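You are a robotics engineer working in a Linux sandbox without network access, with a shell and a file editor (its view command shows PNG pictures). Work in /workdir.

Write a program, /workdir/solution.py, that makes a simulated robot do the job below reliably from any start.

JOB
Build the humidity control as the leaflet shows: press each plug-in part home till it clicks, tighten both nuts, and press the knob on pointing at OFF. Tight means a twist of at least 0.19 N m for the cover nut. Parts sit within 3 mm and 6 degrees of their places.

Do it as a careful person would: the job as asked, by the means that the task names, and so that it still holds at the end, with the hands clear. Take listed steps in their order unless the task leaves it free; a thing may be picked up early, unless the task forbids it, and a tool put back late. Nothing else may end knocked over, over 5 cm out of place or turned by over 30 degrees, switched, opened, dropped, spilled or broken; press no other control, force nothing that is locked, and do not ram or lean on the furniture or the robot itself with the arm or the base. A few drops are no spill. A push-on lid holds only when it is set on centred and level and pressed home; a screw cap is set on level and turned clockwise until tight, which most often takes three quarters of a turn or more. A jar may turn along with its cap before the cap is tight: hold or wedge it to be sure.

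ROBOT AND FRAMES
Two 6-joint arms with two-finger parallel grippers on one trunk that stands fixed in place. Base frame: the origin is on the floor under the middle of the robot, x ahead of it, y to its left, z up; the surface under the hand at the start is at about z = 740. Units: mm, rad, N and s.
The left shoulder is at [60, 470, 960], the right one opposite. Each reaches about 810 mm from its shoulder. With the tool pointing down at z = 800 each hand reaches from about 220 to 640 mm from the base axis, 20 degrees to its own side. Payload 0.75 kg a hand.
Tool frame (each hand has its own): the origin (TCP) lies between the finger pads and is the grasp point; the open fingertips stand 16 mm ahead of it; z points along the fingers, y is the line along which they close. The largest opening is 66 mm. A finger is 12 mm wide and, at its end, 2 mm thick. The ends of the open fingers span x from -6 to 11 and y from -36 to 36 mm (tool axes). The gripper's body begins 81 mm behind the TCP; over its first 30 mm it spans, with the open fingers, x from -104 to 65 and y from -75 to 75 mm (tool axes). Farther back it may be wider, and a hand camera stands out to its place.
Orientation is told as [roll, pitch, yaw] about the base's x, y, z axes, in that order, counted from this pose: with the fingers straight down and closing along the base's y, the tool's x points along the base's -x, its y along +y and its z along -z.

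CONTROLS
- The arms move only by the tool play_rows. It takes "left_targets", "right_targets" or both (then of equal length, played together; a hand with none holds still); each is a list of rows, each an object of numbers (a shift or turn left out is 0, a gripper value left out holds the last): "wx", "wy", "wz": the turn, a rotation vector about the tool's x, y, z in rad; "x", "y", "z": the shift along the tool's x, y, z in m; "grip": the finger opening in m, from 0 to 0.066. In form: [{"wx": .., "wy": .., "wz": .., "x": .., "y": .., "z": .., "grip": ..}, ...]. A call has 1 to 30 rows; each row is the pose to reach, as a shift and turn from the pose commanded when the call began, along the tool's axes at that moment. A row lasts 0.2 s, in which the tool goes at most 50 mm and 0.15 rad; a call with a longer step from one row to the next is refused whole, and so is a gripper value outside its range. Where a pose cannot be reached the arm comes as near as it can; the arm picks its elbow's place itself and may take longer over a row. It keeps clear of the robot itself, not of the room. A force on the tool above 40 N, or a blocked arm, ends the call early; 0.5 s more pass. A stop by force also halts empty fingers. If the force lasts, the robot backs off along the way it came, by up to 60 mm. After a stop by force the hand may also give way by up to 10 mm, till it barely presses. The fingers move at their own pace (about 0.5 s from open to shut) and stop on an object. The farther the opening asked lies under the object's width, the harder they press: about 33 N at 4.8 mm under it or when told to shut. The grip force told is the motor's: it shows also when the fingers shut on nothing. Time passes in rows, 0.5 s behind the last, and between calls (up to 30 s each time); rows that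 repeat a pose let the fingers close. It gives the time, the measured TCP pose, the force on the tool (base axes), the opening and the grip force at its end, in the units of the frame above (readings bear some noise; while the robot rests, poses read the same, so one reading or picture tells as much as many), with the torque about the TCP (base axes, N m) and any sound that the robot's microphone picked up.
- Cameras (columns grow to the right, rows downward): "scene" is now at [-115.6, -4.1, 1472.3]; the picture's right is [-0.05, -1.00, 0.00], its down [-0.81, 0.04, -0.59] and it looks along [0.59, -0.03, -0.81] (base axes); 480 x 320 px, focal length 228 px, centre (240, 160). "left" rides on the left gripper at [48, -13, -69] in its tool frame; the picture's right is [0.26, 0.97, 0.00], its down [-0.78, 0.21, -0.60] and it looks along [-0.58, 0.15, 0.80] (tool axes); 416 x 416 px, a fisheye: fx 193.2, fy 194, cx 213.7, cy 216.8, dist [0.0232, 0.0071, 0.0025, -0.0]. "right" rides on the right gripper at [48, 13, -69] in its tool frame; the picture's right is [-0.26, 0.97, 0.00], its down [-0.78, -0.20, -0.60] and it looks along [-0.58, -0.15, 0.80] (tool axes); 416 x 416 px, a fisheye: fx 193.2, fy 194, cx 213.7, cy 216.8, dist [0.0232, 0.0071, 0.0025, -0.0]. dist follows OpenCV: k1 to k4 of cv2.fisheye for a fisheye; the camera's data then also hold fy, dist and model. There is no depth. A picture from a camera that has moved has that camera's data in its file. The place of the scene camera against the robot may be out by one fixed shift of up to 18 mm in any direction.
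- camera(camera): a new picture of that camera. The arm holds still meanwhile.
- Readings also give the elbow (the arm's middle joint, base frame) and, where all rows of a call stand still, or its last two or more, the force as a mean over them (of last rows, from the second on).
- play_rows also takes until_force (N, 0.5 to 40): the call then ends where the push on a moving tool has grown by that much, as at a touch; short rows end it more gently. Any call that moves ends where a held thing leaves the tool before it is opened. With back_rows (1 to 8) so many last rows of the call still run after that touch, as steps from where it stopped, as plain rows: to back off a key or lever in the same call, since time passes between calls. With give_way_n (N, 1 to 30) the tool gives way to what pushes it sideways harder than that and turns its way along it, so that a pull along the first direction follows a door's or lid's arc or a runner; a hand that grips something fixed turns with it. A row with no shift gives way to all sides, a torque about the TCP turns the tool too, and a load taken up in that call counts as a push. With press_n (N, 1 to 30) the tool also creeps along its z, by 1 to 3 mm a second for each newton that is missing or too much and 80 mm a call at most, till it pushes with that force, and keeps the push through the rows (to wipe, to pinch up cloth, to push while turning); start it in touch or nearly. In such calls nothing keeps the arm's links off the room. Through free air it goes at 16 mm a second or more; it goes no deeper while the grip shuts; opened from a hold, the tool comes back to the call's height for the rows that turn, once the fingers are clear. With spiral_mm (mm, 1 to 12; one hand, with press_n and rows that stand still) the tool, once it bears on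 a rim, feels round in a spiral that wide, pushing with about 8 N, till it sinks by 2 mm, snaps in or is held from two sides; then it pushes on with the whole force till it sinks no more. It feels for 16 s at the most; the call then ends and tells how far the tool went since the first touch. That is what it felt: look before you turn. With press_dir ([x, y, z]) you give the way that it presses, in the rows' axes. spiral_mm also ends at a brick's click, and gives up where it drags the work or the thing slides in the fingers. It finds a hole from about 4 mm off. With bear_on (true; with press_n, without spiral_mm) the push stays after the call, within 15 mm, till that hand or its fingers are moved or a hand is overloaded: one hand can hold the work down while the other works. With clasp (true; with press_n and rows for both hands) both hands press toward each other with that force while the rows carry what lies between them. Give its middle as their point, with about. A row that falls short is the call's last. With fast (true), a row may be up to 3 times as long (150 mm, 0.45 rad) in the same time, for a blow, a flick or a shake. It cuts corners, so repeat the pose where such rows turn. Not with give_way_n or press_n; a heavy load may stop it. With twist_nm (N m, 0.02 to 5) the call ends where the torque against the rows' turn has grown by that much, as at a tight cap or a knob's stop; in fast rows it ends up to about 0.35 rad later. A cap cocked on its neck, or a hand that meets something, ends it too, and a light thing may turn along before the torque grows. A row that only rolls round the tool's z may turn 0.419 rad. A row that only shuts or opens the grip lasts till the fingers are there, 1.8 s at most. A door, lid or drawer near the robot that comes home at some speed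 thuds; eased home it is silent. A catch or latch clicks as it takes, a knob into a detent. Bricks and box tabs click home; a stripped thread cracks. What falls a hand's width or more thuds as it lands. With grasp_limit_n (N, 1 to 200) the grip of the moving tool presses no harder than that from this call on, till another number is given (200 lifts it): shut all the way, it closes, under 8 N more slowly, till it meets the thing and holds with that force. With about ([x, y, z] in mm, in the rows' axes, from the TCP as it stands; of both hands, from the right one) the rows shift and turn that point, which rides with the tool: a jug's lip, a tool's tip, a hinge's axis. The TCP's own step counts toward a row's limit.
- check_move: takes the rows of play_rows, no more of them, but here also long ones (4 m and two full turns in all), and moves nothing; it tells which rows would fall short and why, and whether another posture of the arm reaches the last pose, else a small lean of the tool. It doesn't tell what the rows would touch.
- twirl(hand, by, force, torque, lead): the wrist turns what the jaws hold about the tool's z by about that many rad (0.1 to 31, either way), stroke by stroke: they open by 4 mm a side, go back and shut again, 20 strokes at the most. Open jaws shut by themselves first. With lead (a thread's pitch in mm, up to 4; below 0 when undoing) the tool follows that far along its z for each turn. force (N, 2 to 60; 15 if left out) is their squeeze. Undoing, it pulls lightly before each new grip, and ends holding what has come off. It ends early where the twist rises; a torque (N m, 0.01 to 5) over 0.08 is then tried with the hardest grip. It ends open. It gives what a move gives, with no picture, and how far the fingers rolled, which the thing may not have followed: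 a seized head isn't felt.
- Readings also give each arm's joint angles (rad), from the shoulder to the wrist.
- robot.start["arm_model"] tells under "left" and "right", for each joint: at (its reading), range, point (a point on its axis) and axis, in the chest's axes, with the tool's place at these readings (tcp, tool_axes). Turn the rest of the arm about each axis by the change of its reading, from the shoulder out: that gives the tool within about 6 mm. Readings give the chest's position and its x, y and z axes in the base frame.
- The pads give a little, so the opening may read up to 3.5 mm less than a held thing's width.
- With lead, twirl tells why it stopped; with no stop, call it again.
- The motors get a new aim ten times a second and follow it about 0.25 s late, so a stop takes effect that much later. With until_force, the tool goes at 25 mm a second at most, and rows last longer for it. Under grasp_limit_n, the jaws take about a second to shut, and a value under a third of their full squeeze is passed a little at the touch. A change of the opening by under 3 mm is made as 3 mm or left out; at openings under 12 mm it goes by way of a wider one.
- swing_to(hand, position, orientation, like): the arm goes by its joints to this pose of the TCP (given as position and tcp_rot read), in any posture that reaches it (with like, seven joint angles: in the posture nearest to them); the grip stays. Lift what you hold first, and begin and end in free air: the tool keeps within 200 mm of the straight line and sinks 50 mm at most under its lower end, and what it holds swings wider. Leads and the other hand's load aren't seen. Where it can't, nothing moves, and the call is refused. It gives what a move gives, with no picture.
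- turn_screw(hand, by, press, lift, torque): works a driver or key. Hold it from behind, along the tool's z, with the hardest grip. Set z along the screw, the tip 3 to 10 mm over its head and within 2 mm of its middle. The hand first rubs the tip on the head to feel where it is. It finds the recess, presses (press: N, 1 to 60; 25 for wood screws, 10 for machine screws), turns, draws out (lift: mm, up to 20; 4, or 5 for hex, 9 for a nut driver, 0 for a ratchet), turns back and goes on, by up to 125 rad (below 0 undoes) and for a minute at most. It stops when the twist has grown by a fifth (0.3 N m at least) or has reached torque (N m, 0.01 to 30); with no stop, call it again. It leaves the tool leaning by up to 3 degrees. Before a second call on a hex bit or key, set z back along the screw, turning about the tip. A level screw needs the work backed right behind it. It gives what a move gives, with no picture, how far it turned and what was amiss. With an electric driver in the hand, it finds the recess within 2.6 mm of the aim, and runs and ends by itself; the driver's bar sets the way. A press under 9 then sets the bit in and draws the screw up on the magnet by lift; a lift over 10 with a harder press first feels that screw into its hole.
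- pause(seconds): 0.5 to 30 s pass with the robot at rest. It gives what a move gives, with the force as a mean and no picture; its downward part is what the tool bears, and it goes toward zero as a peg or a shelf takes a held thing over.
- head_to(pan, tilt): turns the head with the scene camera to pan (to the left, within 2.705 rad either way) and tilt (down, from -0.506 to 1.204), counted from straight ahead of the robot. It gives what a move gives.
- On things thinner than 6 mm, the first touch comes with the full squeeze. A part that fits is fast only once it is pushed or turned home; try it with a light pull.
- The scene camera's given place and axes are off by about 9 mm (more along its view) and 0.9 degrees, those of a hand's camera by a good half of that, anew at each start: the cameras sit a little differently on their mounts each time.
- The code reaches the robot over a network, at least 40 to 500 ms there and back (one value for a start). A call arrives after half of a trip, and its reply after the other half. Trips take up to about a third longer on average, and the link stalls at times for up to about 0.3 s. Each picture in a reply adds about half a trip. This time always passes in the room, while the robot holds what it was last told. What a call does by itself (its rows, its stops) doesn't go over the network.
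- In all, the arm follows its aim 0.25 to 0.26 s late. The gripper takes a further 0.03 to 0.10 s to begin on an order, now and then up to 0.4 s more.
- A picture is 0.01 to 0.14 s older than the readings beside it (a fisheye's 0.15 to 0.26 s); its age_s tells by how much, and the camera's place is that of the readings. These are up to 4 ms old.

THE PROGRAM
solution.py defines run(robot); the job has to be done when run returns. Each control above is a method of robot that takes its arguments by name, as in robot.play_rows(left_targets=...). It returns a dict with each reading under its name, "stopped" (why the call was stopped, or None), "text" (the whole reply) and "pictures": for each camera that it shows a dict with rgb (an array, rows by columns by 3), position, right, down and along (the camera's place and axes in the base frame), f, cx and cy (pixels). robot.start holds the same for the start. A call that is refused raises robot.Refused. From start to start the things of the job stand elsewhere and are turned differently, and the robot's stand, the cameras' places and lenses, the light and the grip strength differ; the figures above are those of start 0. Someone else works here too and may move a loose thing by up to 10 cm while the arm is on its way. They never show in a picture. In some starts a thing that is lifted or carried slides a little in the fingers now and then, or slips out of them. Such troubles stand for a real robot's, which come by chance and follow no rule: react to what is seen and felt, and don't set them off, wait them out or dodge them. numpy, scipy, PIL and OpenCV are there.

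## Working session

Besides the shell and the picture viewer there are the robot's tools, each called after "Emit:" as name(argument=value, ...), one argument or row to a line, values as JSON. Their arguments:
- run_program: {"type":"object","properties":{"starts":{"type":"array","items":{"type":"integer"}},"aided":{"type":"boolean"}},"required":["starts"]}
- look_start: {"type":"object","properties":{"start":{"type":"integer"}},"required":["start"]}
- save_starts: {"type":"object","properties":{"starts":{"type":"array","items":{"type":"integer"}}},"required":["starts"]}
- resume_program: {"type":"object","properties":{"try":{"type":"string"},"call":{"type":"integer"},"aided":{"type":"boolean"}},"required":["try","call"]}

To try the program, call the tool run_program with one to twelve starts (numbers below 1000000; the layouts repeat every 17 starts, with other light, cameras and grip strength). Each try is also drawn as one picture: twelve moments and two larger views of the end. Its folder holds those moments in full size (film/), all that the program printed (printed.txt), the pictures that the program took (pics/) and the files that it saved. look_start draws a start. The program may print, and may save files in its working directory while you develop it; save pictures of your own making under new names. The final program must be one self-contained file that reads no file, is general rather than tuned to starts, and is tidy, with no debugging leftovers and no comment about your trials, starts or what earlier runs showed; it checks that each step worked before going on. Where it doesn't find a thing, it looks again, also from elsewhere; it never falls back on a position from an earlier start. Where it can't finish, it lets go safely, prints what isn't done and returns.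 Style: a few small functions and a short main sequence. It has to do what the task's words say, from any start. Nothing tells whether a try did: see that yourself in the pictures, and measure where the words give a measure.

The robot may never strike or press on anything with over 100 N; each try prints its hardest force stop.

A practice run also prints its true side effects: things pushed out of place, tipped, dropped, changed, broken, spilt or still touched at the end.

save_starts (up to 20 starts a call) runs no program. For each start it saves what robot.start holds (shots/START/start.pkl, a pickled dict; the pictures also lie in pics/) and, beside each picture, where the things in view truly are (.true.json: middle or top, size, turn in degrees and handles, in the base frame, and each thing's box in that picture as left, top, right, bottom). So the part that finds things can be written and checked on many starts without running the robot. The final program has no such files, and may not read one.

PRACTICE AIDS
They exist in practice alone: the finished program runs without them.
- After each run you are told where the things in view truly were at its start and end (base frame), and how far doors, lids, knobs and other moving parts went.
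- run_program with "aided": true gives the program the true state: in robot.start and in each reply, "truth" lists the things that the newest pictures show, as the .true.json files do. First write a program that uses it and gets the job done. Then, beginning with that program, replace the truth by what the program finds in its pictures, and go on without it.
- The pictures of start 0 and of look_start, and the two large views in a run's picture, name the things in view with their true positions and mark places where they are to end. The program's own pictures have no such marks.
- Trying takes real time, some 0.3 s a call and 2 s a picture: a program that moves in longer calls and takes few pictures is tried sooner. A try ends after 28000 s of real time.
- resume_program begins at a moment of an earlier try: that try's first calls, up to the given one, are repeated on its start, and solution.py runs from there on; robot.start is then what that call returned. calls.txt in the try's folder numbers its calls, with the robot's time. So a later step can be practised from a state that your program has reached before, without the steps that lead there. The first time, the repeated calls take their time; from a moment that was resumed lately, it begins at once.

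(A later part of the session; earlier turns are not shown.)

Emit:
run_program(
  starts=[850,852,854,855,857,858,860,861,863,864,865,866],
)

```text
start 850: the program ran to its end; ended at 1588 s after 997 calls; force stops 0; side effects: none; picture: runs/067_start850/film.png
truly, at the start (base frame, mm): circuit board middle [540.0, 295.0, 796.0], turned -90.0 degrees; control cover middle [599.0, -290.0, 781.0], turned 6.0 degrees; plug-in relay middle [330.0, 274.0, 763.0], turned 74.0 degrees; plug-in relay middle [403.0, 250.0, 763.0], turned 20.0 degrees; purple fuse middle [375.0, 185.0, 764.0], turned -90.0 degrees; red fuse middle [416.0, 403.0, 756.0], turned 2.0 degrees; humidity sensor middle [392.0, -7.0, 759.0], turned -146.0 degrees; green terminal plug middle [320.0, -180.0, 758.0], turned -120.0 degrees; orange terminal plug middle [340.0, -30.0, 758.0], turned 19.0 degrees; blue terminal plug middle [409.0, -249.0, 758.0], turned -117.0 degrees; grey terminal plug middle [404.0, -98.0, 758.0], turned 60.0 degrees; cover nut middle [424.0, -318.0, 758.0], turned 8.0 degrees; cover nut middle [276.0, -300.0, 746.0], turned 165.0 degrees; control knob middle [358.0, 70.0, 762.0], turned -96.0 degrees; control kit board middle [470.0, 40.0, 750.0], turned -90.0 degrees; control case middle [515.0, 40.0, 787.0], turned -90.0 degrees
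truly, at the end (base frame, mm): control cover middle [516.0, 40.0, 791.0], turned -90.0 degrees; cover nut middle [516.0, -46.0, 817.0], turned -128.0 degrees; cover nut middle [516.0, 126.0, 817.0], turned 136.0 degrees; control knob middle [516.0, 40.0, 834.0], turned -90.0 degrees
circuit board: done
red fuse: done
purple fuse: done
sensor: done
first relay: done
second relay: done
green plug: done
orange plug: done
blue plug: done
grey plug: done
cover: done
left nut: done
right nut: done
knob: done
The humidity control is built.

start 852: the program ran to its end; ended at 1960 s after 1040 calls; force stops 0; side effects: none; picture: runs/067_start852/film.png
truly, at the start (base frame, mm): circuit board middle [590.0, 195.0, 796.0], turned -90.0 degrees; control cover middle [557.0, -296.0, 783.0], turned -90.0 degrees; plug-in relay middle [486.0, 129.0, 763.0], turned 50.0 degrees; plug-in relay middle [501.0, 251.0, 763.0], turned -92.0 degrees; purple fuse middle [429.0, 51.0, 756.0], turned -180.0 degrees; red fuse middle [373.0, 207.0, 756.0], turned -33.0 degrees; humidity sensor middle [449.0, -3.0, 759.0], turned -45.0 degrees; green terminal plug middle [389.0, -237.0, 758.0], turned -90.0 degrees; orange terminal plug middle [369.0, -93.0, 758.0], turned -172.0 degrees; blue terminal plug middle [412.0, -354.0, 758.0], turned -23.0 degrees; grey terminal plug middle [377.0, -129.0, 758.0], turned -5.0 degrees; cover nut middle [455.0, -406.0, 758.0], turned -113.0 degrees; cover nut middle [405.0, -385.0, 758.0], turned -90.0 degrees; control knob middle [425.0, -60.0, 762.0], turned -20.0 degrees; control kit board middle [520.0, -60.0, 750.0], turned -90.0 degrees; control case middle [565.0, -60.0, 787.0], turned -90.0 degrees
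truly, at the end (base frame, mm): circuit board middle [566.0, -60.0, 800.0], turned -90.0 degrees; control cover middle [566.0, -60.0, 791.0], turned -90.0 degrees; cover nut middle [566.0, 26.0, 817.0], turned 171.0 degrees; control knob middle [566.0, -60.0, 834.0], turned -90.0 degrees
circuit board: done
red fuse: the red fuse slid in the fingers
red fuse: done
purple fuse: done
sensor: done
first relay: done
second relay: done
green plug: done
orange plug: done
blue plug: done
grey plug: done
cover: done
left nut: done
right nut: the right arm fell short
right nut: done
knob: done
The humidity control is built.

start 854: the program ran to its end; ended at 1509 s after 960 calls; force stops 0; side effects: none; picture: runs/067_start854/film.png
truly, at the start (base frame, mm): circuit board middle [540.0, 195.0, 796.0], turned -90.0 degrees; control cover middle [540.0, -315.0, 783.0], turned -90.0 degrees; plug-in relay middle [377.0, 304.0, 763.0], turned 33.0 degrees; plug-in relay middle [645.0, 213.0, 757.0], turned -7.0 degrees; purple fuse middle [436.0, 68.0, 756.0], turned 12.0 degrees; red fuse middle [444.0, 170.0, 756.0], turned -133.0 degrees; humidity sensor middle [404.0, 31.0, 759.0], turned -79.0 degrees; green terminal plug middle [340.0, -203.0, 758.0], turned 173.0 degrees; orange terminal plug middle [327.0, -92.0, 758.0], turned -95.0 degrees; blue terminal plug middle [314.0, -319.0, 758.0], turned 18.0 degrees; grey terminal plug middle [333.0, -155.0, 758.0], turned 123.0 degrees; cover nut middle [430.0, -418.0, 758.0], turned 25.0 degrees; cover nut middle [313.0, -416.0, 758.0], turned -122.0 degrees; control knob middle [375.0, -60.0, 762.0], turned -20.0 degrees; control kit board middle [470.0, -60.0, 750.0], turned -90.0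 degrees; control case middle [515.0, -60.0, 787.0], turned -90.0 degrees
truly, at the end (base frame, mm): circuit board middle [516.0, -60.0, 800.0], turned -90.0 degrees; control cover middle [516.0, -60.0, 791.0], turned -90.0 degrees; cover nut middle [516.0, 26.0, 817.0], turned 96.0 degrees; control knob middle [516.0, -60.0, 834.0], turned -89.0 degrees
circuit board: done
red fuse: the red fuse is not where it was
red fuse: done
purple fuse: done
sensor: done
first relay: done
second relay: done
green plug: done
orange plug: done
blue plug: done
grey plug: done
cover: done
left nut: done
right nut: done
knob: done
The humidity control is built.

start 855: the program ran to its end; ended at 2503 s after 1440 calls; force stops 0; side effects: none; picture: runs/067_start855/film.png
truly, at the start (base frame, mm): circuit board middle [590.0, 245.0, 796.0], turned -90.0 degrees; control cover middle [613.0, -366.0, 782.0], turned 160.0 degrees; plug-in relay middle [464.0, 283.0, 763.0], turned 63.0 degrees; plug-in relay middle [329.0, 239.0, 754.0], turned 173.0 degrees; purple fuse middle [410.0, 104.0, 756.0], turned -159.0 degrees; red fuse middle [616.0, 119.0, 756.0], turned 19.0 degrees; humidity sensor middle [467.0, 87.0, 759.0], turned 30.0 degrees; green terminal plug middle [350.0, -171.0, 753.0], turned -169.0 degrees; orange terminal plug middle [425.0, -90.0, 765.0], turned -90.0 degrees; blue terminal plug middle [399.0, -246.0, 758.0], turned 145.0 degrees; grey terminal plug middle [425.0, -150.0, 765.0], turned -90.0 degrees; cover nut middle [465.0, -335.0, 758.0], turned -90.0 degrees; cover nut middle [418.0, -365.0, 758.0], turned 75.0 degrees; control knob middle [443.0, 22.0, 762.0], turned 106.0 degrees; control kit board middle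 [520.0, -10.0, 750.0], turned -90.0 degrees; control case middle [565.0, -10.0, 787.0], turned -90.0 degrees
truly, at the end (base frame, mm): control cover middle [567.0, -9.0, 791.0], turned -90.0 degrees; cover nut middle [567.0, -95.0, 817.0], turned 122.0 degrees; cover nut middle [567.0, 77.0, 817.0], turned -48.0 degrees; control knob middle [567.0, -9.0, 834.0], turned -90.0 degrees
circuit board: the circuit board slid in the fingers
circuit board: done
red fuse: done
purple fuse: done
sensor: done
first relay: done
second relay: done
green plug: done
orange plug: done
blue plug: done
grey plug: done
cover: done
left nut: done
right nut: done
knob: done
The humidity control is built.

start 857: the program ran to its end; ended at 1884 s after 1196 calls; force stops 0; side effects: none; picture: runs/067_start857/film.png
truly, at the start (base frame, mm): circuit board middle [590.0, 295.0, 796.0], turned -90.0 degrees; control cover middle [620.0, -240.0, 783.0], turned 86.0 degrees; plug-in relay middle [370.0, 448.0, 757.0], turned 80.0 degrees; plug-in relay middle [496.0, 368.0, 763.0], turned -71.0 degrees; purple fuse middle [416.0, 157.0, 756.0], turned 99.0 degrees; red fuse middle [522.0, 441.0, 744.0], turned 157.0 degrees; humidity sensor middle [455.0, 86.0, 759.0], turned 158.0 degrees; green terminal plug middle [372.0, -176.0, 758.0], turned -66.0 degrees; orange terminal plug middle [352.0, -25.0, 754.0], turned 54.0 degrees; blue terminal plug middle [393.0, -231.0, 758.0], turned 107.0 degrees; grey terminal plug middle [374.0, -93.0, 758.0], turned -102.0 degrees; cover nut middle [470.0, -250.0, 758.0], turned 91.0 degrees; cover nut middle [355.0, -358.0, 747.0], turned -90.0 degrees; control knob middle [446.0, 20.0, 762.0], turned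 -85.0 degrees; control kit board middle [520.0, 40.0, 750.0], turned -90.0 degrees; control case middle [565.0, 40.0, 787.0], turned -90.0 degrees
truly, at the end (base frame, mm): control cover middle [565.0, 40.0, 791.0], turned -90.0 degrees; cover nut middle [566.0, 126.0, 817.0], turned -26.0 degrees; cover nut middle [565.0, -46.0, 817.0], turned 24.0 degrees; control knob middle [565.0, 41.0, 834.0], turned -91.0 degrees
circuit board: done
red fuse: done
purple fuse: done
sensor: done
first relay: done
second relay: done
green plug: done
orange plug: done
blue plug: done
grey plug: the grey plug is not where it was
grey plug: done
cover: done
left nut: done
right nut: done
knob: done
The humidity control is built.

start 858: the program ran to its end; ended at 1541 s after 980 calls; force stops 0; side effects: none; picture: runs/067_start858/film.png
truly, at the start (base frame, mm): circuit board middle [540.0, 195.0, 796.0], turned -90.0 degrees; control cover middle [526.0, -391.0, 783.0], turned 94.0 degrees; plug-in relay middle [413.0, 163.0, 763.0], turned -70.0 degrees; plug-in relay middle [331.0, 53.0, 763.0], turned 56.0 degrees; purple fuse middle [375.0, 85.0, 764.0], turned -90.0 degrees; humidity sensor middle [411.0, 41.0, 759.0], turned 115.0 degrees; green terminal plug middle [321.0, -239.0, 758.0], turned -80.0 degrees; orange terminal plug middle [399.0, -155.0, 758.0], turned -101.0 degrees; blue terminal plug middle [313.0, -330.0, 758.0], turned 33.0 degrees; grey terminal plug middle [375.0, -200.0, 765.0], turned -90.0 degrees; cover nut middle [415.0, -385.0, 758.0], turned -90.0 degrees; cover nut middle [305.0, -451.0, 752.0], turned 116.0 degrees; control knob middle [398.0, -55.0, 762.0], turned -54.0 degrees; control kit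 board middle [470.0, -60.0, 750.0], turned -90.0 degrees; control case middle [515.0, -60.0, 787.0], turned -90.0 degrees
truly, at the end (base frame, mm): circuit board middle [515.0, -61.0, 800.0], turned -90.0 degrees; control cover middle [515.0, -61.0, 791.0], turned -90.0 degrees; cover nut middle [515.0, 25.0, 817.0], turned -15.0 degrees; control knob middle [515.0, -61.0, 834.0], turned -94.0 degrees
circuit board: done
red fuse: the red fuse slid in the fingers
red fuse: done
purple fuse: done
sensor: done
first relay: done
second relay: done
green plug: done
orange plug: done
blue plug: done
grey plug: done
cover: done
left nut: done
right nut: done
knob: done
The humidity control is built.

start 860: the program ran to its end; ended at 1741 s after 1168 calls; force stops 0; side effects: none; picture: runs/067_start860/film.png
truly, at the start (base frame, mm): circuit board middle [540.0, 245.0, 796.0], turned -90.0 degrees; control cover middle [529.0, -389.0, 783.0], turned 91.0 degrees; plug-in relay middle [430.0, 358.0, 763.0], turned 36.0 degrees; plug-in relay middle [413.0, 227.0, 763.0], turned 86.0 degrees; purple fuse middle [416.0, 58.0, 756.0], turned -54.0 degrees; red fuse middle [295.0, 255.0, 744.0], turned -45.0 degrees; humidity sensor middle [422.0, 105.0, 759.0], turned 57.0 degrees; green terminal plug middle [325.0, -207.0, 758.0], turned 57.0 degrees; orange terminal plug middle [335.0, -64.0, 758.0], turned -67.0 degrees; blue terminal plug middle [375.0, -270.0, 765.0], turned -90.0 degrees; grey terminal plug middle [375.0, -150.0, 765.0], turned -90.0 degrees; cover nut middle [415.0, -335.0, 758.0], turned -90.0 degrees; cover nut middle [300.0, -399.0, 747.0], turned -43.0 degrees; control knob middle [387.0, -3.0, 762.0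], turned 75.0 degrees; control kit board middle [470.0, -10.0, 750.0], turned -90.0 degrees; control case middle [515.0, -10.0, 787.0], turned -90.0 degrees
truly, at the end (base frame, mm): circuit board middle [515.0, -11.0, 800.0], turned -90.0 degrees; control cover middle [529.0, -389.0, 783.0], turned 91.0 degrees; plug-in relay middle [551.0, -63.0, 786.0], turned 90.0 degrees; plug-in relay middle [551.0, -16.0, 786.0], turned 91.0 degrees; purple fuse middle [513.0, 49.0, 780.0], turned 89.0 degrees; red fuse middle [513.0, 19.0, 780.0], turned 90.0 degrees; humidity sensor middle [511.0, -59.0, 784.0], turned 91.0 degrees; green terminal plug middle [472.0, 49.0, 781.0], turned 91.0 degrees; orange terminal plug middle [472.0, 9.0, 781.0], turned 91.0 degrees; blue terminal plug middle [356.0, -345.0, 758.0], turned -164.0 degrees; grey terminal plug middle [375.0, -150.0, 765.0], turned -91.0 degrees; cover nut middle [415.0, -335.0, 758.0], turned -90.0 degrees; cover nut middle [300.0, -399.0, 747.0], turned -43.0 degrees; control knob middle [387.0, -3.0, 762.0], turned 75.0 degrees
circuit board: done
red fuse: done
purple fuse: done
sensor: done
first relay: done
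second relay: done
green plug: done
orange plug: done
blue plug: the blue plug slid in the fingers
blue plug: the right arm was stopped: stopped in row 2 (right hand): the held thing left the tool; the commanded pose is now the measured one
blue plug: the blue plug is not where it was
Not done: blue plug, grey plug, cover, left nut, right nut, knob

start 861: the program ran to its end; ended at 1935 s after 1214 calls; force stops 0; side effects: none; picture: runs/067_start861/film.png
truly, at the start (base frame, mm): circuit board middle [590.0, 245.0, 796.0], turned -90.0 degrees; control cover middle [590.0, -265.0, 783.0], turned -90.0 degrees; plug-in relay middle [461.0, 198.0, 763.0], turned 10.0 degrees; plug-in relay middle [376.0, 146.0, 763.0], turned -90.0 degrees; purple fuse middle [475.0, 138.0, 756.0], turned 67.0 degrees; red fuse middle [494.0, 292.0, 756.0], turned 96.0 degrees; humidity sensor middle [448.0, 40.0, 759.0], turned -128.0 degrees; green terminal plug middle [362.0, -229.0, 758.0], turned 138.0 degrees; orange terminal plug middle [375.0, -100.0, 758.0], turned 46.0 degrees; blue terminal plug middle [338.0, -311.0, 753.0], turned -81.0 degrees; grey terminal plug middle [451.0, -124.0, 758.0], turned -95.0 degrees; cover nut middle [478.0, -346.0, 758.0], turned 116.0 degrees; cover nut middle [420.0, -353.0, 758.0], turned 165.0 degrees; control knob middle [446.0, -3.0, 762.0], turned -24.0 degrees; control kit board middle [520.0, -10.0, 750.0], turned -90.0 degrees; control case middle [565.0, -10.0, 787.0], turned -90.0 degrees
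truly, at the end (base frame, mm): control cover middle [565.0, -9.0, 791.0], turned -90.0 degrees; cover nut middle [565.0, -95.0, 817.0], turned 134.0 degrees; cover nut middle [565.0, 77.0, 817.0], turned 79.0 degrees; control knob middle [564.0, -9.0, 834.0], turned -91.0 degrees
circuit board: done
red fuse: done
purple fuse: done
sensor: done
first relay: done
second relay: done
green plug: done
orange plug: done
blue plug: done
grey plug: done
cover: done
left nut: done
right nut: done
knob: the knob slid in the fingers
knob: done
The humidity control is built.

start 863: the program ran to its end; ended at 1588 s after 993 calls; force stops 0; side effects: none; picture: runs/067_start863/film.png
truly, at the start (base frame, mm): circuit board middle [540.0, 295.0, 796.0], turned -90.0 degrees; control cover middle [547.0, -241.0, 783.0], turned 93.0 degrees; plug-in relay middle [296.0, 361.0, 756.0], turned -180.0 degrees; plug-in relay middle [325.0, 274.0, 763.0], turned 114.0 degrees; purple fuse middle [405.0, 180.0, 756.0], turned -110.0 degrees; red fuse middle [340.0, 121.0, 756.0], turned 169.0 degrees; humidity sensor middle [382.0, 61.0, 759.0], turned -163.0 degrees; green terminal plug middle [300.0, -150.0, 754.0], turned -65.0 degrees; orange terminal plug middle [324.0, -16.0, 758.0], turned -48.0 degrees; blue terminal plug middle [348.0, -242.0, 758.0], turned 19.0 degrees; grey terminal plug middle [312.0, -82.0, 758.0], turned 128.0 degrees; cover nut middle [413.0, -313.0, 758.0], turned 94.0 degrees; cover nut middle [327.0, -310.0, 758.0], turned 58.0 degrees; control knob middle [388.0, 12.0, 762.0], turned -21.0 degrees; control kit board middle [470.0, 40.0, 750.0], turned -90.0 degrees; control case middle [515.0, 40.0, 787.0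], turned -90.0 degrees
truly, at the end (base frame, mm): control cover middle [515.0, 40.0, 791.0], turned -90.0 degrees; cover nut middle [516.0, 126.0, 817.0], turned 12.0 degrees; cover nut middle [515.0, -46.0, 817.0], turned 168.0 degrees; control knob middle [515.0, 41.0, 834.0], turned -90.0 degrees
circuit board: done
red fuse: done
purple fuse: done
sensor: done
first relay: done
second relay: done
green plug: done
orange plug: the left arm fell short
orange plug: the orange plug slid in the fingers
orange plug: done
blue plug: done
grey plug: done
cover: done
left nut: done
right nut: done
knob: done
The humidity control is built.

start 864: the program ran to its end; ended at 1670 s after 999 calls; force stops 0; side effects: none; picture: runs/067_start864/film.png
truly, at the start (base frame, mm): circuit board middle [540.0, 295.0, 796.0], turned -90.0 degrees; control cover middle [556.0, -290.0, 783.0], turned -64.0 degrees; plug-in relay middle [620.0, 161.0, 763.0], turned -31.0 degrees; plug-in relay middle [320.0, 127.0, 763.0], turned -175.0 degrees; purple fuse middle [455.0, 168.0, 756.0], turned 129.0 degrees; red fuse middle [418.0, 274.0, 756.0], turned 17.0 degrees; humidity sensor middle [417.0, 141.0, 759.0], turned 22.0 degrees; green terminal plug middle [334.0, -132.0, 758.0], turned -124.0 degrees; orange terminal plug middle [346.0, -85.0, 758.0], turned -99.0 degrees; blue terminal plug middle [333.0, -207.0, 758.0], turned 24.0 degrees; grey terminal plug middle [375.0, -100.0, 765.0], turned -90.0 degrees; cover nut middle [414.0, -350.0, 749.0], turned -178.0 degrees; cover nut middle [324.0, -277.0, 758.0], turned 169.0 degrees; control knob middle [381.0, 9.0, 762.0], turned 1.0 degrees; control kit board middle [470.0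, 40.0, 750.0], turned -90.0 degrees; control case middle [515.0, 40.0, 787.0], turned -90.0 degrees
truly, at the end (base frame, mm): control cover middle [515.0, 40.0, 791.0], turned -90.0 degrees; cover nut middle [515.0, -46.0, 817.0], turned -90.0 degrees; cover nut middle [516.0, 126.0, 817.0], turned 53.0 degrees; control knob middle [515.0, 41.0, 834.0], turned -88.0 degrees
circuit board: done
red fuse: done
purple fuse: done
sensor: done
first relay: done
second relay: done
green plug: done
orange plug: done
blue plug: done
grey plug: done
cover: done
left nut: the left arm fell short
left nut: the left arm fell short
left nut: done
right nut: done
knob: done
The humidity control is built.

start 865: the program ran to its end; ended at 2253 s after 1373 calls; force stops 0; side effects: none; picture: runs/067_start865/film.png
truly, at the start (base frame, mm): circuit board middle [590.0, 145.0, 796.0], turned -90.0 degrees; control cover middle [590.0, -365.0, 783.0], turned -90.0 degrees; plug-in relay middle [496.0, 176.0, 763.0], turned 116.0 degrees; plug-in relay middle [496.0, 287.0, 757.0], turned 112.0 degrees; purple fuse middle [548.0, 25.0, 756.0], turned -134.0 degrees; red fuse middle [657.0, -58.0, 756.0], turned 9.0 degrees; humidity sensor middle [473.0, 10.0, 759.0], turned 58.0 degrees; green terminal plug middle [400.0, -334.0, 758.0], turned 111.0 degrees; orange terminal plug middle [381.0, -179.0, 758.0], turned -132.0 degrees; blue terminal plug middle [451.0, -353.0, 758.0], turned -4.0 degrees; grey terminal plug middle [381.0, -257.0, 758.0], turned 19.0 degrees; cover nut middle [465.0, -402.0, 758.0], turned 127.0 degrees; cover nut middle [438.0, -477.0, 758.0], turned 162.0 degrees; control knob middle [425.0, -110.0, 762.0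], turned -20.0 degrees; control kit board middle [520.0, -110.0, 750.0], turned -90.0 degrees; control case middle [565.0, -110.0, 787.0], turned -90.0 degrees
truly, at the end (base frame, mm): circuit board middle [565.0, -110.0, 800.0], turned -90.0 degrees; control cover middle [566.0, -110.0, 791.0], turned -90.0 degrees; plug-in relay middle [601.0, -162.0, 786.0], turned 91.0 degrees; plug-in relay middle [601.0, -115.0, 786.0], turned -91.0 degrees; purple fuse middle [563.0, -50.0, 780.0], turned 91.0 degrees; red fuse middle [563.0, -80.0, 780.0], turned 90.0 degrees; humidity sensor middle [561.0, -158.0, 784.0], turned 90.0 degrees; control knob middle [565.0, -110.0, 834.0], turned -89.0 degrees
circuit board: done
red fuse: done
purple fuse: the purple fuse is not where it was
purple fuse: done
sensor: done
first relay: done
second relay: done
green plug: done
orange plug: done
blue plug: done
grey plug: done
cover: done
left nut: done
right nut: done
knob: done
The humidity control is built.

start 866: the program ran to its end; ended at 1744 s after 1048 calls; force stops 0; side effects: none; picture: runs/067_start866/film.png
truly, at the start (base frame, mm): circuit board middle [540.0, 195.0, 796.0], turned -90.0 degrees; control cover middle [566.0, -323.0, 783.0], turned 86.0 degrees; plug-in relay middle [332.0, 187.0, 763.0], turned 33.0 degrees; plug-in relay middle [381.0, 296.0, 763.0], turned 3.0 degrees; purple fuse middle [428.0, -60.0, 756.0], turned -59.0 degrees; red fuse middle [437.0, 272.0, 756.0], turned 157.0 degrees; humidity sensor middle [403.0, 64.0, 759.0], turned -81.0 degrees; green terminal plug middle [318.0, -285.0, 758.0], turned -13.0 degrees; orange terminal plug middle [326.0, -128.0, 758.0], turned 66.0 degrees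; blue terminal plug middle [400.0, -309.0, 758.0], turned -97.0 degrees; grey terminal plug middle [335.0, -241.0, 758.0], turned -91.0 degrees; cover nut middle [438.0, -453.0, 747.0], turned 100.0 degrees; cover nut middle [297.0, -385.0, 749.0], turned 0.0 degrees; control knob middle [375.0, -60.0, 762.0], turned -20.0 degrees; control case middle [515.0, -60.0, 787.0], turned -90.0 degrees; control kit board middle [470.0, -60.0, 750.0], turned -90.0 degrees
truly, at the end (base frame, mm): circuit board middle [515.0, -60.0, 800.0], turned -90.0 degrees; control cover middle [515.0, -61.0, 791.0], turned -90.0 degrees; cover nut middle [515.0, -147.0, 817.0], turned -48.0 degrees; cover nut middle [515.0, 25.0, 817.0], turned 162.0 degrees; control knob middle [515.0, -60.0, 834.0], turned -89.0 degrees
circuit board: done
red fuse: the red fuse is not where it was
red fuse: done
purple fuse: done
sensor: done
first relay: done
second relay: done
green plug: done
orange plug: done
blue plug: done
grey plug: the right arm fell short
grey plug: done
cover: done
left nut: done
right nut: done
knob: done
The humidity control is built.
```

```bash
cd /workdir; ls runs/067_start860/pics | tail -70 | tr '\n' ' '; echo; grep -n "camera" runs/067_start860/calls.txt | tail -60 | tr '\n' ';'; echo; sed -n '/^def recover/,/^def fit_large/p' solution.py
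```

```text
792_right.json 792_right.png 800_right.json 800_right.png 804_right.json 804_right.png 806_right.json 806_right.png 816_right.json 816_right.png 820_right.json 820_right.png 831_right.json 831_right.png 835_right.json 835_right.png 839_right.json 839_right.png 852_right.json 852_right.png 856_right.json 856_right.png 865_right.json 865_right.png 869_right.json 869_right.png 871_right.json 871_right.png 880_right.json 880_right.png 884_right.json 884_right.png 892_right.json 892_right.png 897_right.json 897_right.png 899_right.json 899_right.png 909_right.json 909_right.png 913_right.json 913_right.png 922_right.json 922_right.png 926_right.json 926_right.png 928_right.json 928_right.png 937_right.json 937_right.png 941_right.json 941_right.png 949_right.json 949_right.png 954_right.json 954_right.png 958_right.json 958_right.png 967_right.json 967_right.png 971_right.json 971_right.png 979_right.json 979_right.png 983_right.json 983_right.png 987_right.json 987_right.png 996_right.json 996_right.png 
828:828 1306.3 s camera;836:836 1315.2 s camera;840:840 1324.8 s camera;842:842 1326.6 s camera;852:852 1337.4 s camera;856:856 1343.3 s camera;865:865 1353.0 s camera;869:869 1362.7 s camera;871:871 1364.5 s camera;880:880 1374.0 s camera;884:884 1379.3 s camera;892:892 1388.3 s camera;896:896 1397.4 s camera;900:900 1400.9 s camera;909:909 1410.5 s camera;913:913 1416.2 s camera;921:921 1425.4 s camera;925:925 1434.8 s camera;929:929 1438.2 s camera;938:938 1447.7 s camera;942:942 1453.0 s camera;952:952 1463.4 s camera;956:956 1472.1 s camera;960:960 1475.7 s camera;972:972 1487.5 s camera;976:976 1493.0 s camera;986:986 1503.4 s camera;990:990 1512.3 s camera;992:992 1514.1 s camera;999:999 1521.8 s camera;1003:1003 1527.1 s camera;1011:1011 1535.8 s camera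;1015:1015 1544.5 s camera;1017:1017 1546.3 s camera;1025:1025 1554.8 s camera;1029:1029 1560.3 s camera;1041:1041 1572.5 s camera;1045:1045 1581.8 s camera;1049:1049 1585.2 s camera;1057:1057 1593.8 s camera;1061:1061 1599.7 s camera;1069:1069 1608.7 s camera;1073:1073 1618.3 s camera;1075:1075 1620.1 s camera;1086:1086 1631.3 s camera;1090:1090 1636.9 s camera;1098:1098 1645.7 s camera;1102:1102 1655.7 s camera;1106:1106 1659.1 s camera;1113:1113 1667.0 s camera;1117:1117 1673.0 s camera;1125:1125 1681.9 s camera;1129:1129 1692.2 s camera;1131:1131 1694.0 s camera;1140:1140 1704.3 s camera;1144:1144 1710.1 s camera;1152:1152 1718.8 s camera;1156:1156 1723.8 s camera;1158:1158 1725.5 s camera;1167:1167 1734.9 s camera;
def recover(bench):
    """Get the hands clear after a setback, with the load if there still is one and it has not clicked in."""
    for arm in bench.arms:
        if arm.load:
            arm.load.pose, arm.load.fitted = arm.tool @ arm.hold, "snap" in arm.heard
            if arm.load.fitted or arm.opening < (arm.width - 2.5 if arm.load.small else 3):
                arm.load = None
        if not bench.is_parked(arm):
            with contextlib.suppress(Setback):
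                arm.resume()
                if arm.load is None:
                    arm.grip(arm.opening + 6)
                for _ in range(2):
                    if bench.outline(arm, arm.tool)[:, 2].min() < SAFE_LEVEL:
                        arm.step(shifted(arm.tool, 15 * Z))
            with contextlib.suppress(Setback):
                if arm.load:
                    bench.check_hold(arm)


def persist(bench, part, move):
    """Repeat a move till it returns True; a part that got away is looked for anew. Returns whether that worked."""
    setbacks, last = 0, None
    for _ in range(40):
        try:
            if part.pose is None:
                bench.find(part, last)
            if move(bench, part):
                return True
        except Setback as setback:
            print(f"{part.name}: {setback}")
            recover(bench)
            setbacks, last = setbacks + 1, last if part.pose is None else part.pose
            if not part.fitted and bench.holder(part) is None:
                part.pose = None
            if setbacks > 9:
                break
    return False


def move_toward(bench, part, goals, arrive):
    """Make the next move that brings a part to one of the goals."""
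    step = plan(bench.arms, part, bench.relief(part), goals)
    if step is None:
        return let_go(bench, bench.holder(part)) if bench.holder(part) else shove(bench, part)
    arm, grasp, opening, place, final = step
    tool = (place if arm.load else part.pose) @ grasp
    try:
        if arm.load:
            (arrive if final else put_down)(bench, arm, place)
        else:
            take(bench, arm, part, grasp, opening)
    except Setback:
        part.misses.append(tool)
        raise


def make_reachable(bench, part):
    """Move a small part aside if it could not be taken once the parts before it are fitted."""
    earlier = bench.parts[1:bench.parts.index(part)]
    fitted = [(other.shape, other.seat) for other in earlier]
    later_on = Relief(bench.things(part, *earlier) + fitted + [(WALLS, np.eye(4))])
    if bench.holder(part) is None and plan(bench.arms, part, later_on, part.seat @ part.twins):
        return True
    move_toward(bench, part, resting_places(part, bench.relief(part))[0], put_down)


def fit_plug_in(bench, part):
    if not part.fitted:
        move_toward(bench, part, part.seat @ part.twins, press_home)
    return part.fitted


def fit_knob(bench, knob):
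    """The knob goes on from an upright pose alone, in which its pointer has been seen well."""
    if knob.fitted or (knob.taken_from if bench.holder(knob) else knob.pose)[2, 2] > 0.9:
        return fit_plug_in(bench, knob)
    places = resting_places(knob, bench.relief(knob))[0]
    move_toward(bench, knob, places[places[:, 2, 2] > 0.9], put_down)


def fit_large(bench, part):
```

View /workdir/runs/067_start860/film.png

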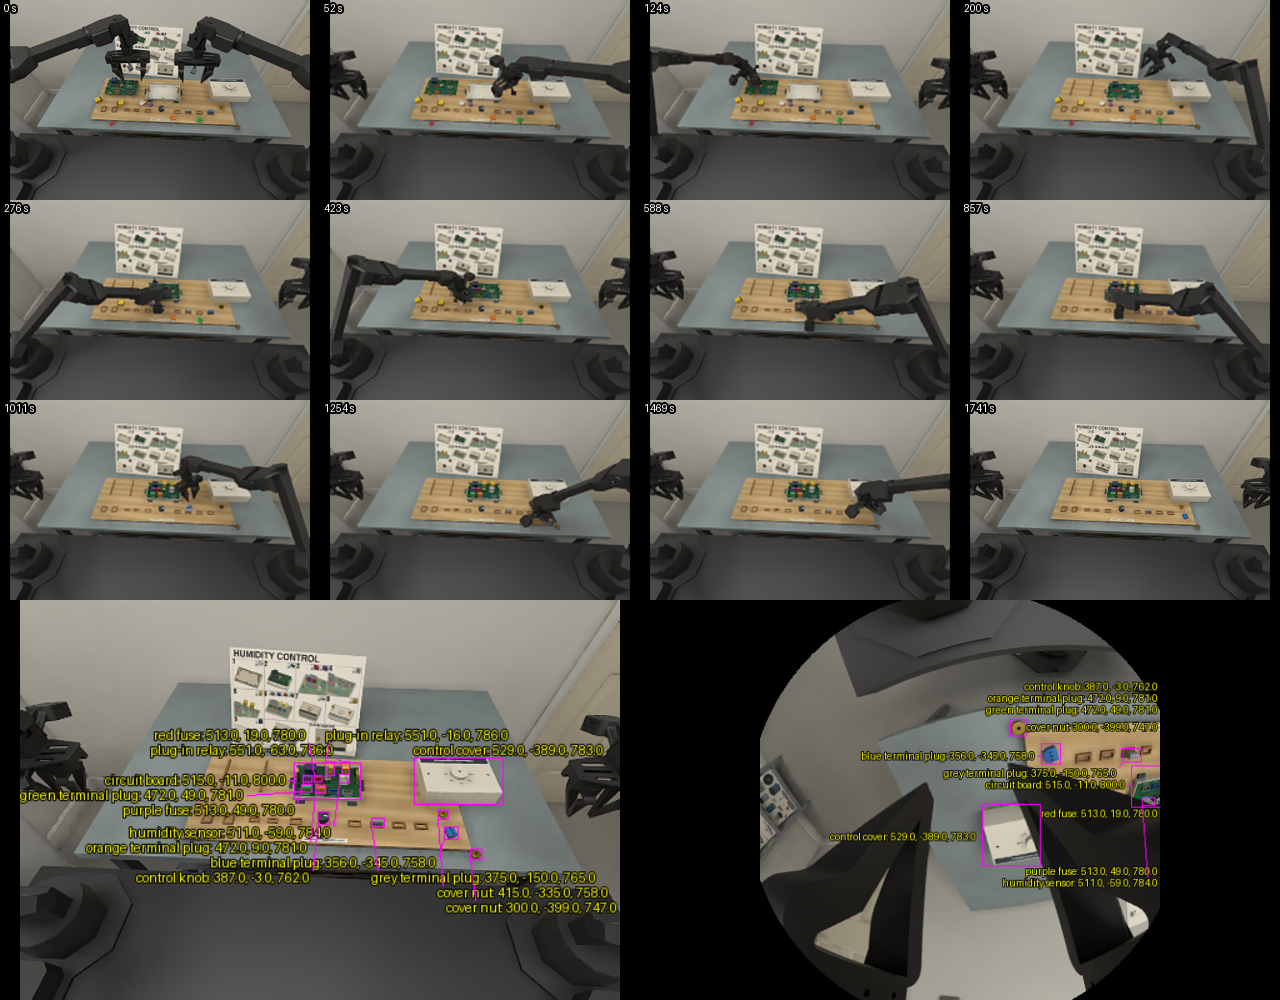

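```bash
cd /workdir && cat src/h_search.py; sed -n '/def recognise/,$p' src/i_bench.py
```

```text
# ---------------------------------------------------------------- finding a part in pictures

STRONG_COLOURS = (RED, PURPLE, GREEN, ORANGE, BLUE, YELLOW, BRASS)
POINTER_CONTRAST = 1.2


class Novelty:
    """Where a view shows a colour that the known things do not explain."""

    def __init__(self, view, things):
        self.view, self.maps = view, {}
        rows, columns = view.rgb.shape[:2]
        pixels = np.mgrid[0.5:columns:2, 0.5:rows:2].T.reshape(-1, 2)
        depth, colour, _, owner = view.cast(things, pixels)
        depth = np.where(view.shows(pixels) & (owner < len(things)), np.minimum(depth, 2000), 0)
        places = view.camera[:3, 3] + view.rays(pixels) * depth[:, None]
        known = (depth > 0) & (owner >= 0) & (np.abs(places[:, 0]) < LEAFLET_FROM)
        self.depth = self._enlarged(depth)
        wood = self._enlarged(known & np.all(colour == WOOD, 1)) > 0
        self.gain = np.median(view.smooth[wood], 0) / WOOD
        codes, index = np.unique(np.int32(view.smooth / 3) @ (1, 100, 10000), return_inverse=True)
        self.palette, self.index = 3 * (codes[:, None] // (1, 100, 10000) % 100) + 1.5, index.reshape(rows, columns)
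        self.expected = np.full((rows, columns), 9, np.float32)
        areas = [(tone, known & np.all(colour == tone, 1)) for tone in np.unique(colour[known], axis=0)]
        for tone, area in areas + [(tone, ~known) for tone in (WHITE, GREY, SLATE, TABLE_GREY)]:
            area = cv2.dilate(self._enlarged(area), np.ones((3, 3))) > 0
            self.expected[area] = np.minimum(self.expected[area], self.mismatch(tone, 1)[self.index[area]])
        rival = np.min([self.mismatch(tone) for tone in STRONG_COLOURS + (WHITE, GREY)], 0) + 3.5
        self.expected = np.minimum(self.expected, rival[self.index])

    def mismatch(self, colour, sheen=3):
        """How far each tone of the view is from a colour in any light, shade or sheen, in just visible steps."""
        shade = 0.3 * 1.075 ** np.arange(33 if tuple(colour) in (BRASS, STEEL) else 22)[:, None]
        warm = np.array([1.1, 1, 0.86]) ** np.clip((0.85 - shade) * 3, 0, 1.5)
        tones = [colour * shade, colour * shade * warm] + [colour * shade[9:20] + 15 * k for k in range(1, sheen + 1)]
        tones = np.minimum(np.vstack(tones) * self.gain, 255)
        tones, seen = (np.float32(np.log(a + 40)) for a in (tones, self.palette))
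        tones, seen = (a - 0.7 * a.mean(1, keepdims=True) for a in (tones, seen))
        squares = (np.sum(tones ** 2, 1)[:, None] - 2 * tones @ seen.T).min(0) + np.sum(seen ** 2, 1)
        return np.sqrt(np.maximum(squares, 0)) / 0.025

    def _enlarged(self, values):
        return np.float32(values).reshape(len(self.view.rgb) // 2, -1).repeat(2, 0).repeat(2, 1)

    def claim(self, part):
        """Leave out what a part that has been found covers."""
        outline = cv2.convexHull(np.int32(self.view.project(apply(part.pose, part.shape.corners))))
        cv2.fillConvexPoly(self.depth, outline, 0)

    def evidence(self, colour, pixels, distances):
        """For (1) and against (-1) there being something of that colour at these pixels; 0 where it is hidden."""
        if colour not in self.maps:
            lead = self.expected - self.mismatch(colour)[self.index]
            self.maps[colour] = np.int8(np.clip(lead * 50, -100, 100))
        column, row = np.moveaxis(np.clip(np.int32(pixels + 0.5), 0, np.array(self.depth.shape[::-1]) - 1), -1, 0)
        seen = self.depth[row, column] > distances - 5
        return self.maps[colour][row, column] * seen / 100, seen

    def at(self, colour, points):
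        distances = np.linalg.norm(points - self.view.camera[:3, 3], axis=-1)
        return self.evidence(colour, self.view.project(points), distances)

    def covered(self, part, poses):
        """The evidence summed over the part's outline (mm2) in each of some neighbouring poses."""
        middle = apply(poses, part.middle).mean(0)
        sight = middle - self.view.camera[:3, 3]
        pixel = self.view.project(middle)
        lens = np.c_[(self.view.project(middle + np.eye(3)) - pixel), unit(sight)]
        origins = np.float32((poses[:, :3, 3] - middle) @ lens)
        axes = np.float32(poses[:, :3, :3].transpose(0, 2, 1) @ lens)
        total = 0
        for colour, points, areas in part.facets:
            placed = points @ axes + origins[:, None]
            if not part.small:
                placed[..., :2] = self.view.project(apply(poses, points)) - pixel
            evidence, _ = self.evidence(colour, placed[..., :2] + pixel, placed[..., 2] + np.linalg.norm(sight))
            total = total + np.sum(evidence * np.maximum(-axes[:, :, 2] @ areas.T, 0), 1)
        return total


def likely_places(part, novelties, ground, count):
    """Where the most of the part's colour shows from all sides."""
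    x, y = np.mgrid[-236:216:4, -500:501:4]
    points = np.stack([x, y, 0 * x], -1).astype(float)
    points[..., 2] = ground.heights[ground.cells(points)] + 0.6 * part.size.min()
    found = np.array([[n.at(tuple(colour), points) for colour in part.shape.colours[:2]] for n in novelties])
    evidence, seen = np.maximum(found[:, 0], np.minimum(found[:, -1], 0)).sum(0)
    heat = cv2.GaussianBlur(evidence / (seen + 0.7), (0, 0), np.median(part.size) / 20)
    for _ in range(count):
        best = points.reshape(-1, 3)[heat.argmax()]
        if heat.max() > 0.05:
            yield best
        heat[np.linalg.norm(points[..., :2] - best[:2], axis=-1) < part.size.max() * 0.7] = -1


def lying(part, axes, places, ground):
    """Poses with these axes and middles, lowered to the ground, and how far (mm) each would still topple."""
    points = part.skin[::1 + len(part.skin) // 200] if part.small else part.underside
    heights = ground.trimmed if part.small else ground.widened
    arms = np.float32(points - part.middle) @ np.float32(axes.transpose(0, 2, 1))
    gaps = arms[..., 2] - heights[ground.cells(arms + places[:, None])]
    middles = np.c_[places[:, :2], -gaps.min(1)]
    gaps -= gaps.min(1, keepdims=True)
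    sides = np.float32(about(Z, np.arange(8) * np.pi / 4)[:, 0])
    loose = np.max([np.where(arms @ side > -1, gaps, 99).min(1) for side in sides], 0)
    return pose(middles - axes @ part.middle, axes), loose


def likely_poses(part, novelties, ground, place, flat):
    """The best few distinct poses near a place by their outline, bred from many that lie flat, or that lean."""
    random, size = np.random.default_rng(0), np.median(part.size)
    axes = np.tile((about(Z, np.radians(np.arange(0, 360, 10)))[:, None] @ part.rests).reshape(-1, 3, 3), (10, 1, 1))
    if not flat and part.small:
        axes = Rotation.random(2000, random_state=0).as_matrix()
    elif not flat:
        axes = turn(random.normal(0, 0.3, (3 * len(axes), 3)) * (1, 1, 0)) @ np.tile(axes, (3, 1, 1))
    places = place + random.normal(0, size / 6, (len(axes), 3))
    for scale in (1, 0.8, 0.6, 0.4, 0):
        poses, loose = lying(part, axes, places, ground)
        scores = outline_scores(part, novelties, poses) - 0.03 * loose
        best = distinct(part, poses[np.argsort(-scores)], 12 if scale else 4)
        brood = np.repeat(best, 50, 0)
        changes = random.normal(0, scale, (len(brood), 6)) * (np.arange(len(brood)) % 50 > 0)[:, None]
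        axes = turn(0.2 * changes[:, 3:] * (Z if flat else 1)) @ brood[:, :3, :3]
        places = apply(brood, part.middle) + changes[:, :3] * size / 12
    standing, _ = lying(part, np.eye(3)[None], apply(best[:1], part.middle), ground)
    return [*best, *standing] if flat and part.round else list(best)  # a round outline hardly tells how the part lies


def outline_scores(part, novelties, poses):
    area = np.sum([np.linalg.norm(areas, axis=1).sum() for _, _, areas in part.facets]) / 4
    return np.mean([novelty.covered(part, poses) for novelty in novelties], 0) / area


def distinct(part, poses, count):
    """The first few of the poses that are turned well apart."""
    chosen = []
    while len(poses) and len(chosen) < count:
        chosen.append(poses[0])
        traces = np.einsum("nij,kij->nk", poses[:, :3, :3], (poses[0] @ part.twins)[:, :3, :3]).max(1)
        poses = poses[(poses[:, :3, 2] @ poses[0, :3, 2] if part.round else (traces - 1) / 2) < np.cos(0.45)]
    return np.array(chosen)


def pointer_light(at, views):
    """The knob's pose turned to the brightest bar on its top, how much that stands out, and the views that face it."""
    top = apply(at, KNOB_HEIGHT * Z)
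    facing = [view for view in views if at[:3, 2] @ unit(view.camera[:3, 3] - top) > 0.45 and view.sees(top)]
    if not facing:
        return at, None, facing
    poses = at @ pose(axes=about(Z, np.radians(np.arange(0, 360, 2))))
    bars = apply(poses, [(x, y, KNOB_HEIGHT + 0.6) for x in (-0.5, 0, 0.5) for y in range(5, 13)])
    light = np.mean([np.log(view.colours(view.project(bars)).sum(2) + 1).mean(1) for view in facing], 0)
    light -= np.maximum(np.roll(light, 14), np.roll(light, -14))
    return poses[light.argmax()], np.exp(light.max()), facing


def pointing(knob, at, views):
    """The knob's pose, turned over if the white pointer shows on its other face, and with its y along the pointer."""
    options = [pointer_light(option, views) for option in (at, knob.flipped(at))]
    at, contrast, facing = max(options, key=lambda option: option[1] or POINTER_CONTRAST)
    if not facing or contrast < POINTER_CONTRAST:
        return at
    across, along = np.mgrid[-3:3.1:0.25, 5:13.1:0.5]
    strip = np.stack([across, along, 0 * along + KNOB_HEIGHT + 0.6], -1)
    lights = np.array([view.colours(view.project(apply(at, strip))).sum(2) for view in facing])
    lights = np.maximum(lights - (lights.max(1, keepdims=True) + lights.min(1, keepdims=True)) / 2, 1e-3)
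    slopes = [np.polyfit(along[0], np.average(across, 0, light), 1, w=light.max(0))[0] for light in lights]
    return at @ pose(axes=turn(-Z * np.arctan(np.average(slopes, weights=lights.sum((1, 2))))))


def sharpened(part, at, views, others, ground):
    """An edge fit from a rough pose; what lies about flat on level ground is taken to lie flat."""
    middle = apply(at, part.middle)
    prior = spread(2, 6) if part.small else spread(6, 3)
    fit = Fit(views, [(part.shape, at)], others, prior, 6 if part.small else 14, middle, 1.5 if part.small else 4)
    if part.name == "knob":
        fit.pose = pointing(part, fit.pose, views)
    lean = np.cross(fit.pose[:3, :3] @ part.face(fit.pose[2, :3]), Z)
    [flat], [loose] = lying(part, turn([lean]) @ fit.pose[:3, :3], apply(fit.pose, part.middle)[None], ground)
    if loose < 0.5 and np.linalg.norm(lean) < 0.25:
        flat_prior = spread((1.5, 1.5, 0.3), (0.3, 0.3, 5))
        flat_fit = Fit(views, [(part.shape, flat)], others, flat_prior, 4, middle, 1.5 if part.small else 4)
        if flat_fit.score > fit.score - 0.05:
            fit, prior = flat_fit, flat_prior
    fit.information = fit.information + prior
    return fit


def detect(part, novelties, others, last=None):
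    """Fits of the part to what is new in the views, and near its last pose if given, the likeliest first."""
    ground, fits, least = Relief(others), [], -0.15
    guesses = [(place, flat) for place in likely_places(part, novelties, ground, 3) for flat in (True, False)]
    for place, flat in guesses + ([] if last is None else [(apply(last, part.middle), None)]):
        if not part.small and any(fit.merit > 1 for fit in fits):
            break
        near = sorted((n for n in novelties if n.at(part.colour, place + 6 * Z)[1]),
                      key=lambda n: np.linalg.norm(n.view.camera[:3, 3] - place))[:5]
        for at in [] if not near else [last] if flat is None else likely_poses(part, near, ground, place, flat):
            if outline_scores(part, near, at[None])[0] > least:
                fit = sharpened(part, at, [n.view for n in near], others, ground)
                outline = outline_scores(part, near, fit.pose[None])[0]
                fit.merit = fit.score + 0.5 * min(outline, 0.8) + 0.05 * bool(flat)
                fits, least = fits + [fit], max(least, outline - 0.3)
    return sorted(fits, key=lambda fit: -fit.merit)
    def recognise(self, parts, views, last=None):
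        """Give each of the parts the pose in which the views show it, if they do."""
        novelties = [Novelty(view, self.things(*parts)) for view in views]
        for part in parts:
            fits, part.pose = detect(part, novelties, self.things(part), last) if views else [], None
            if fits and fits[0].score > 0.5 and fits[0].merit > 0.65:
                part.pose, part.information = fits[0].pose, fits[0].information
            for novelty in novelties:
                novelty.maps.clear()
                if part.pose is not None:
                    novelty.claim(part)

    def find_all(self):
        """Survey the kit board and find every part that is not fitted."""
        views = self.survey()
        loose = [part for part in (self.knob, *self.plug_ins, *self.nuts) if not part.fitted]
        for part in loose:
            part.pose = None
        if self.pcb.pose is not None and not self.pcb.fitted:
            self.refit(self.pcb, views, spread((2, 2, 0.1), (0.05, 0.05, 1)))
        for part in (self.pcb, self.cover):
            if part.pose is None:
                self.recognise([part], views)
        self.recognise(loose, views)

    def views_of(self, place, count):
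        """Pictures of a place from different sides."""
        views = []
        for side in (0.45 * X, -0.25 * X + 0.45 * Y, -0.25 * X - 0.45 * Y)[:count]:
            options = [(*self.viewpoint(arm, place, side - Z, 215), arm) for arm in self.arms]
            _, tool, arm = min(options, key=lambda option: option[0] + 3 * self.is_parked(option[2]))
            self.travel(arm, tool, 66)
            views.append(self.look(arm))
        return [view for view in views if view.placed]

    def find(self, part, last):
        """Look for a part round its last pose, and then everywhere."""
        if last is not None:
            place = apply(last, part.middle).clip((-220, -450, 0), (150, 450, 60))
            self.recognise([part], self.views_of(place, 3), last)
        if part.pose is None:
            self.find_all()
        if part.pose is None:
            raise Setback(f"the {part.name} is nowhere to be seen")
```

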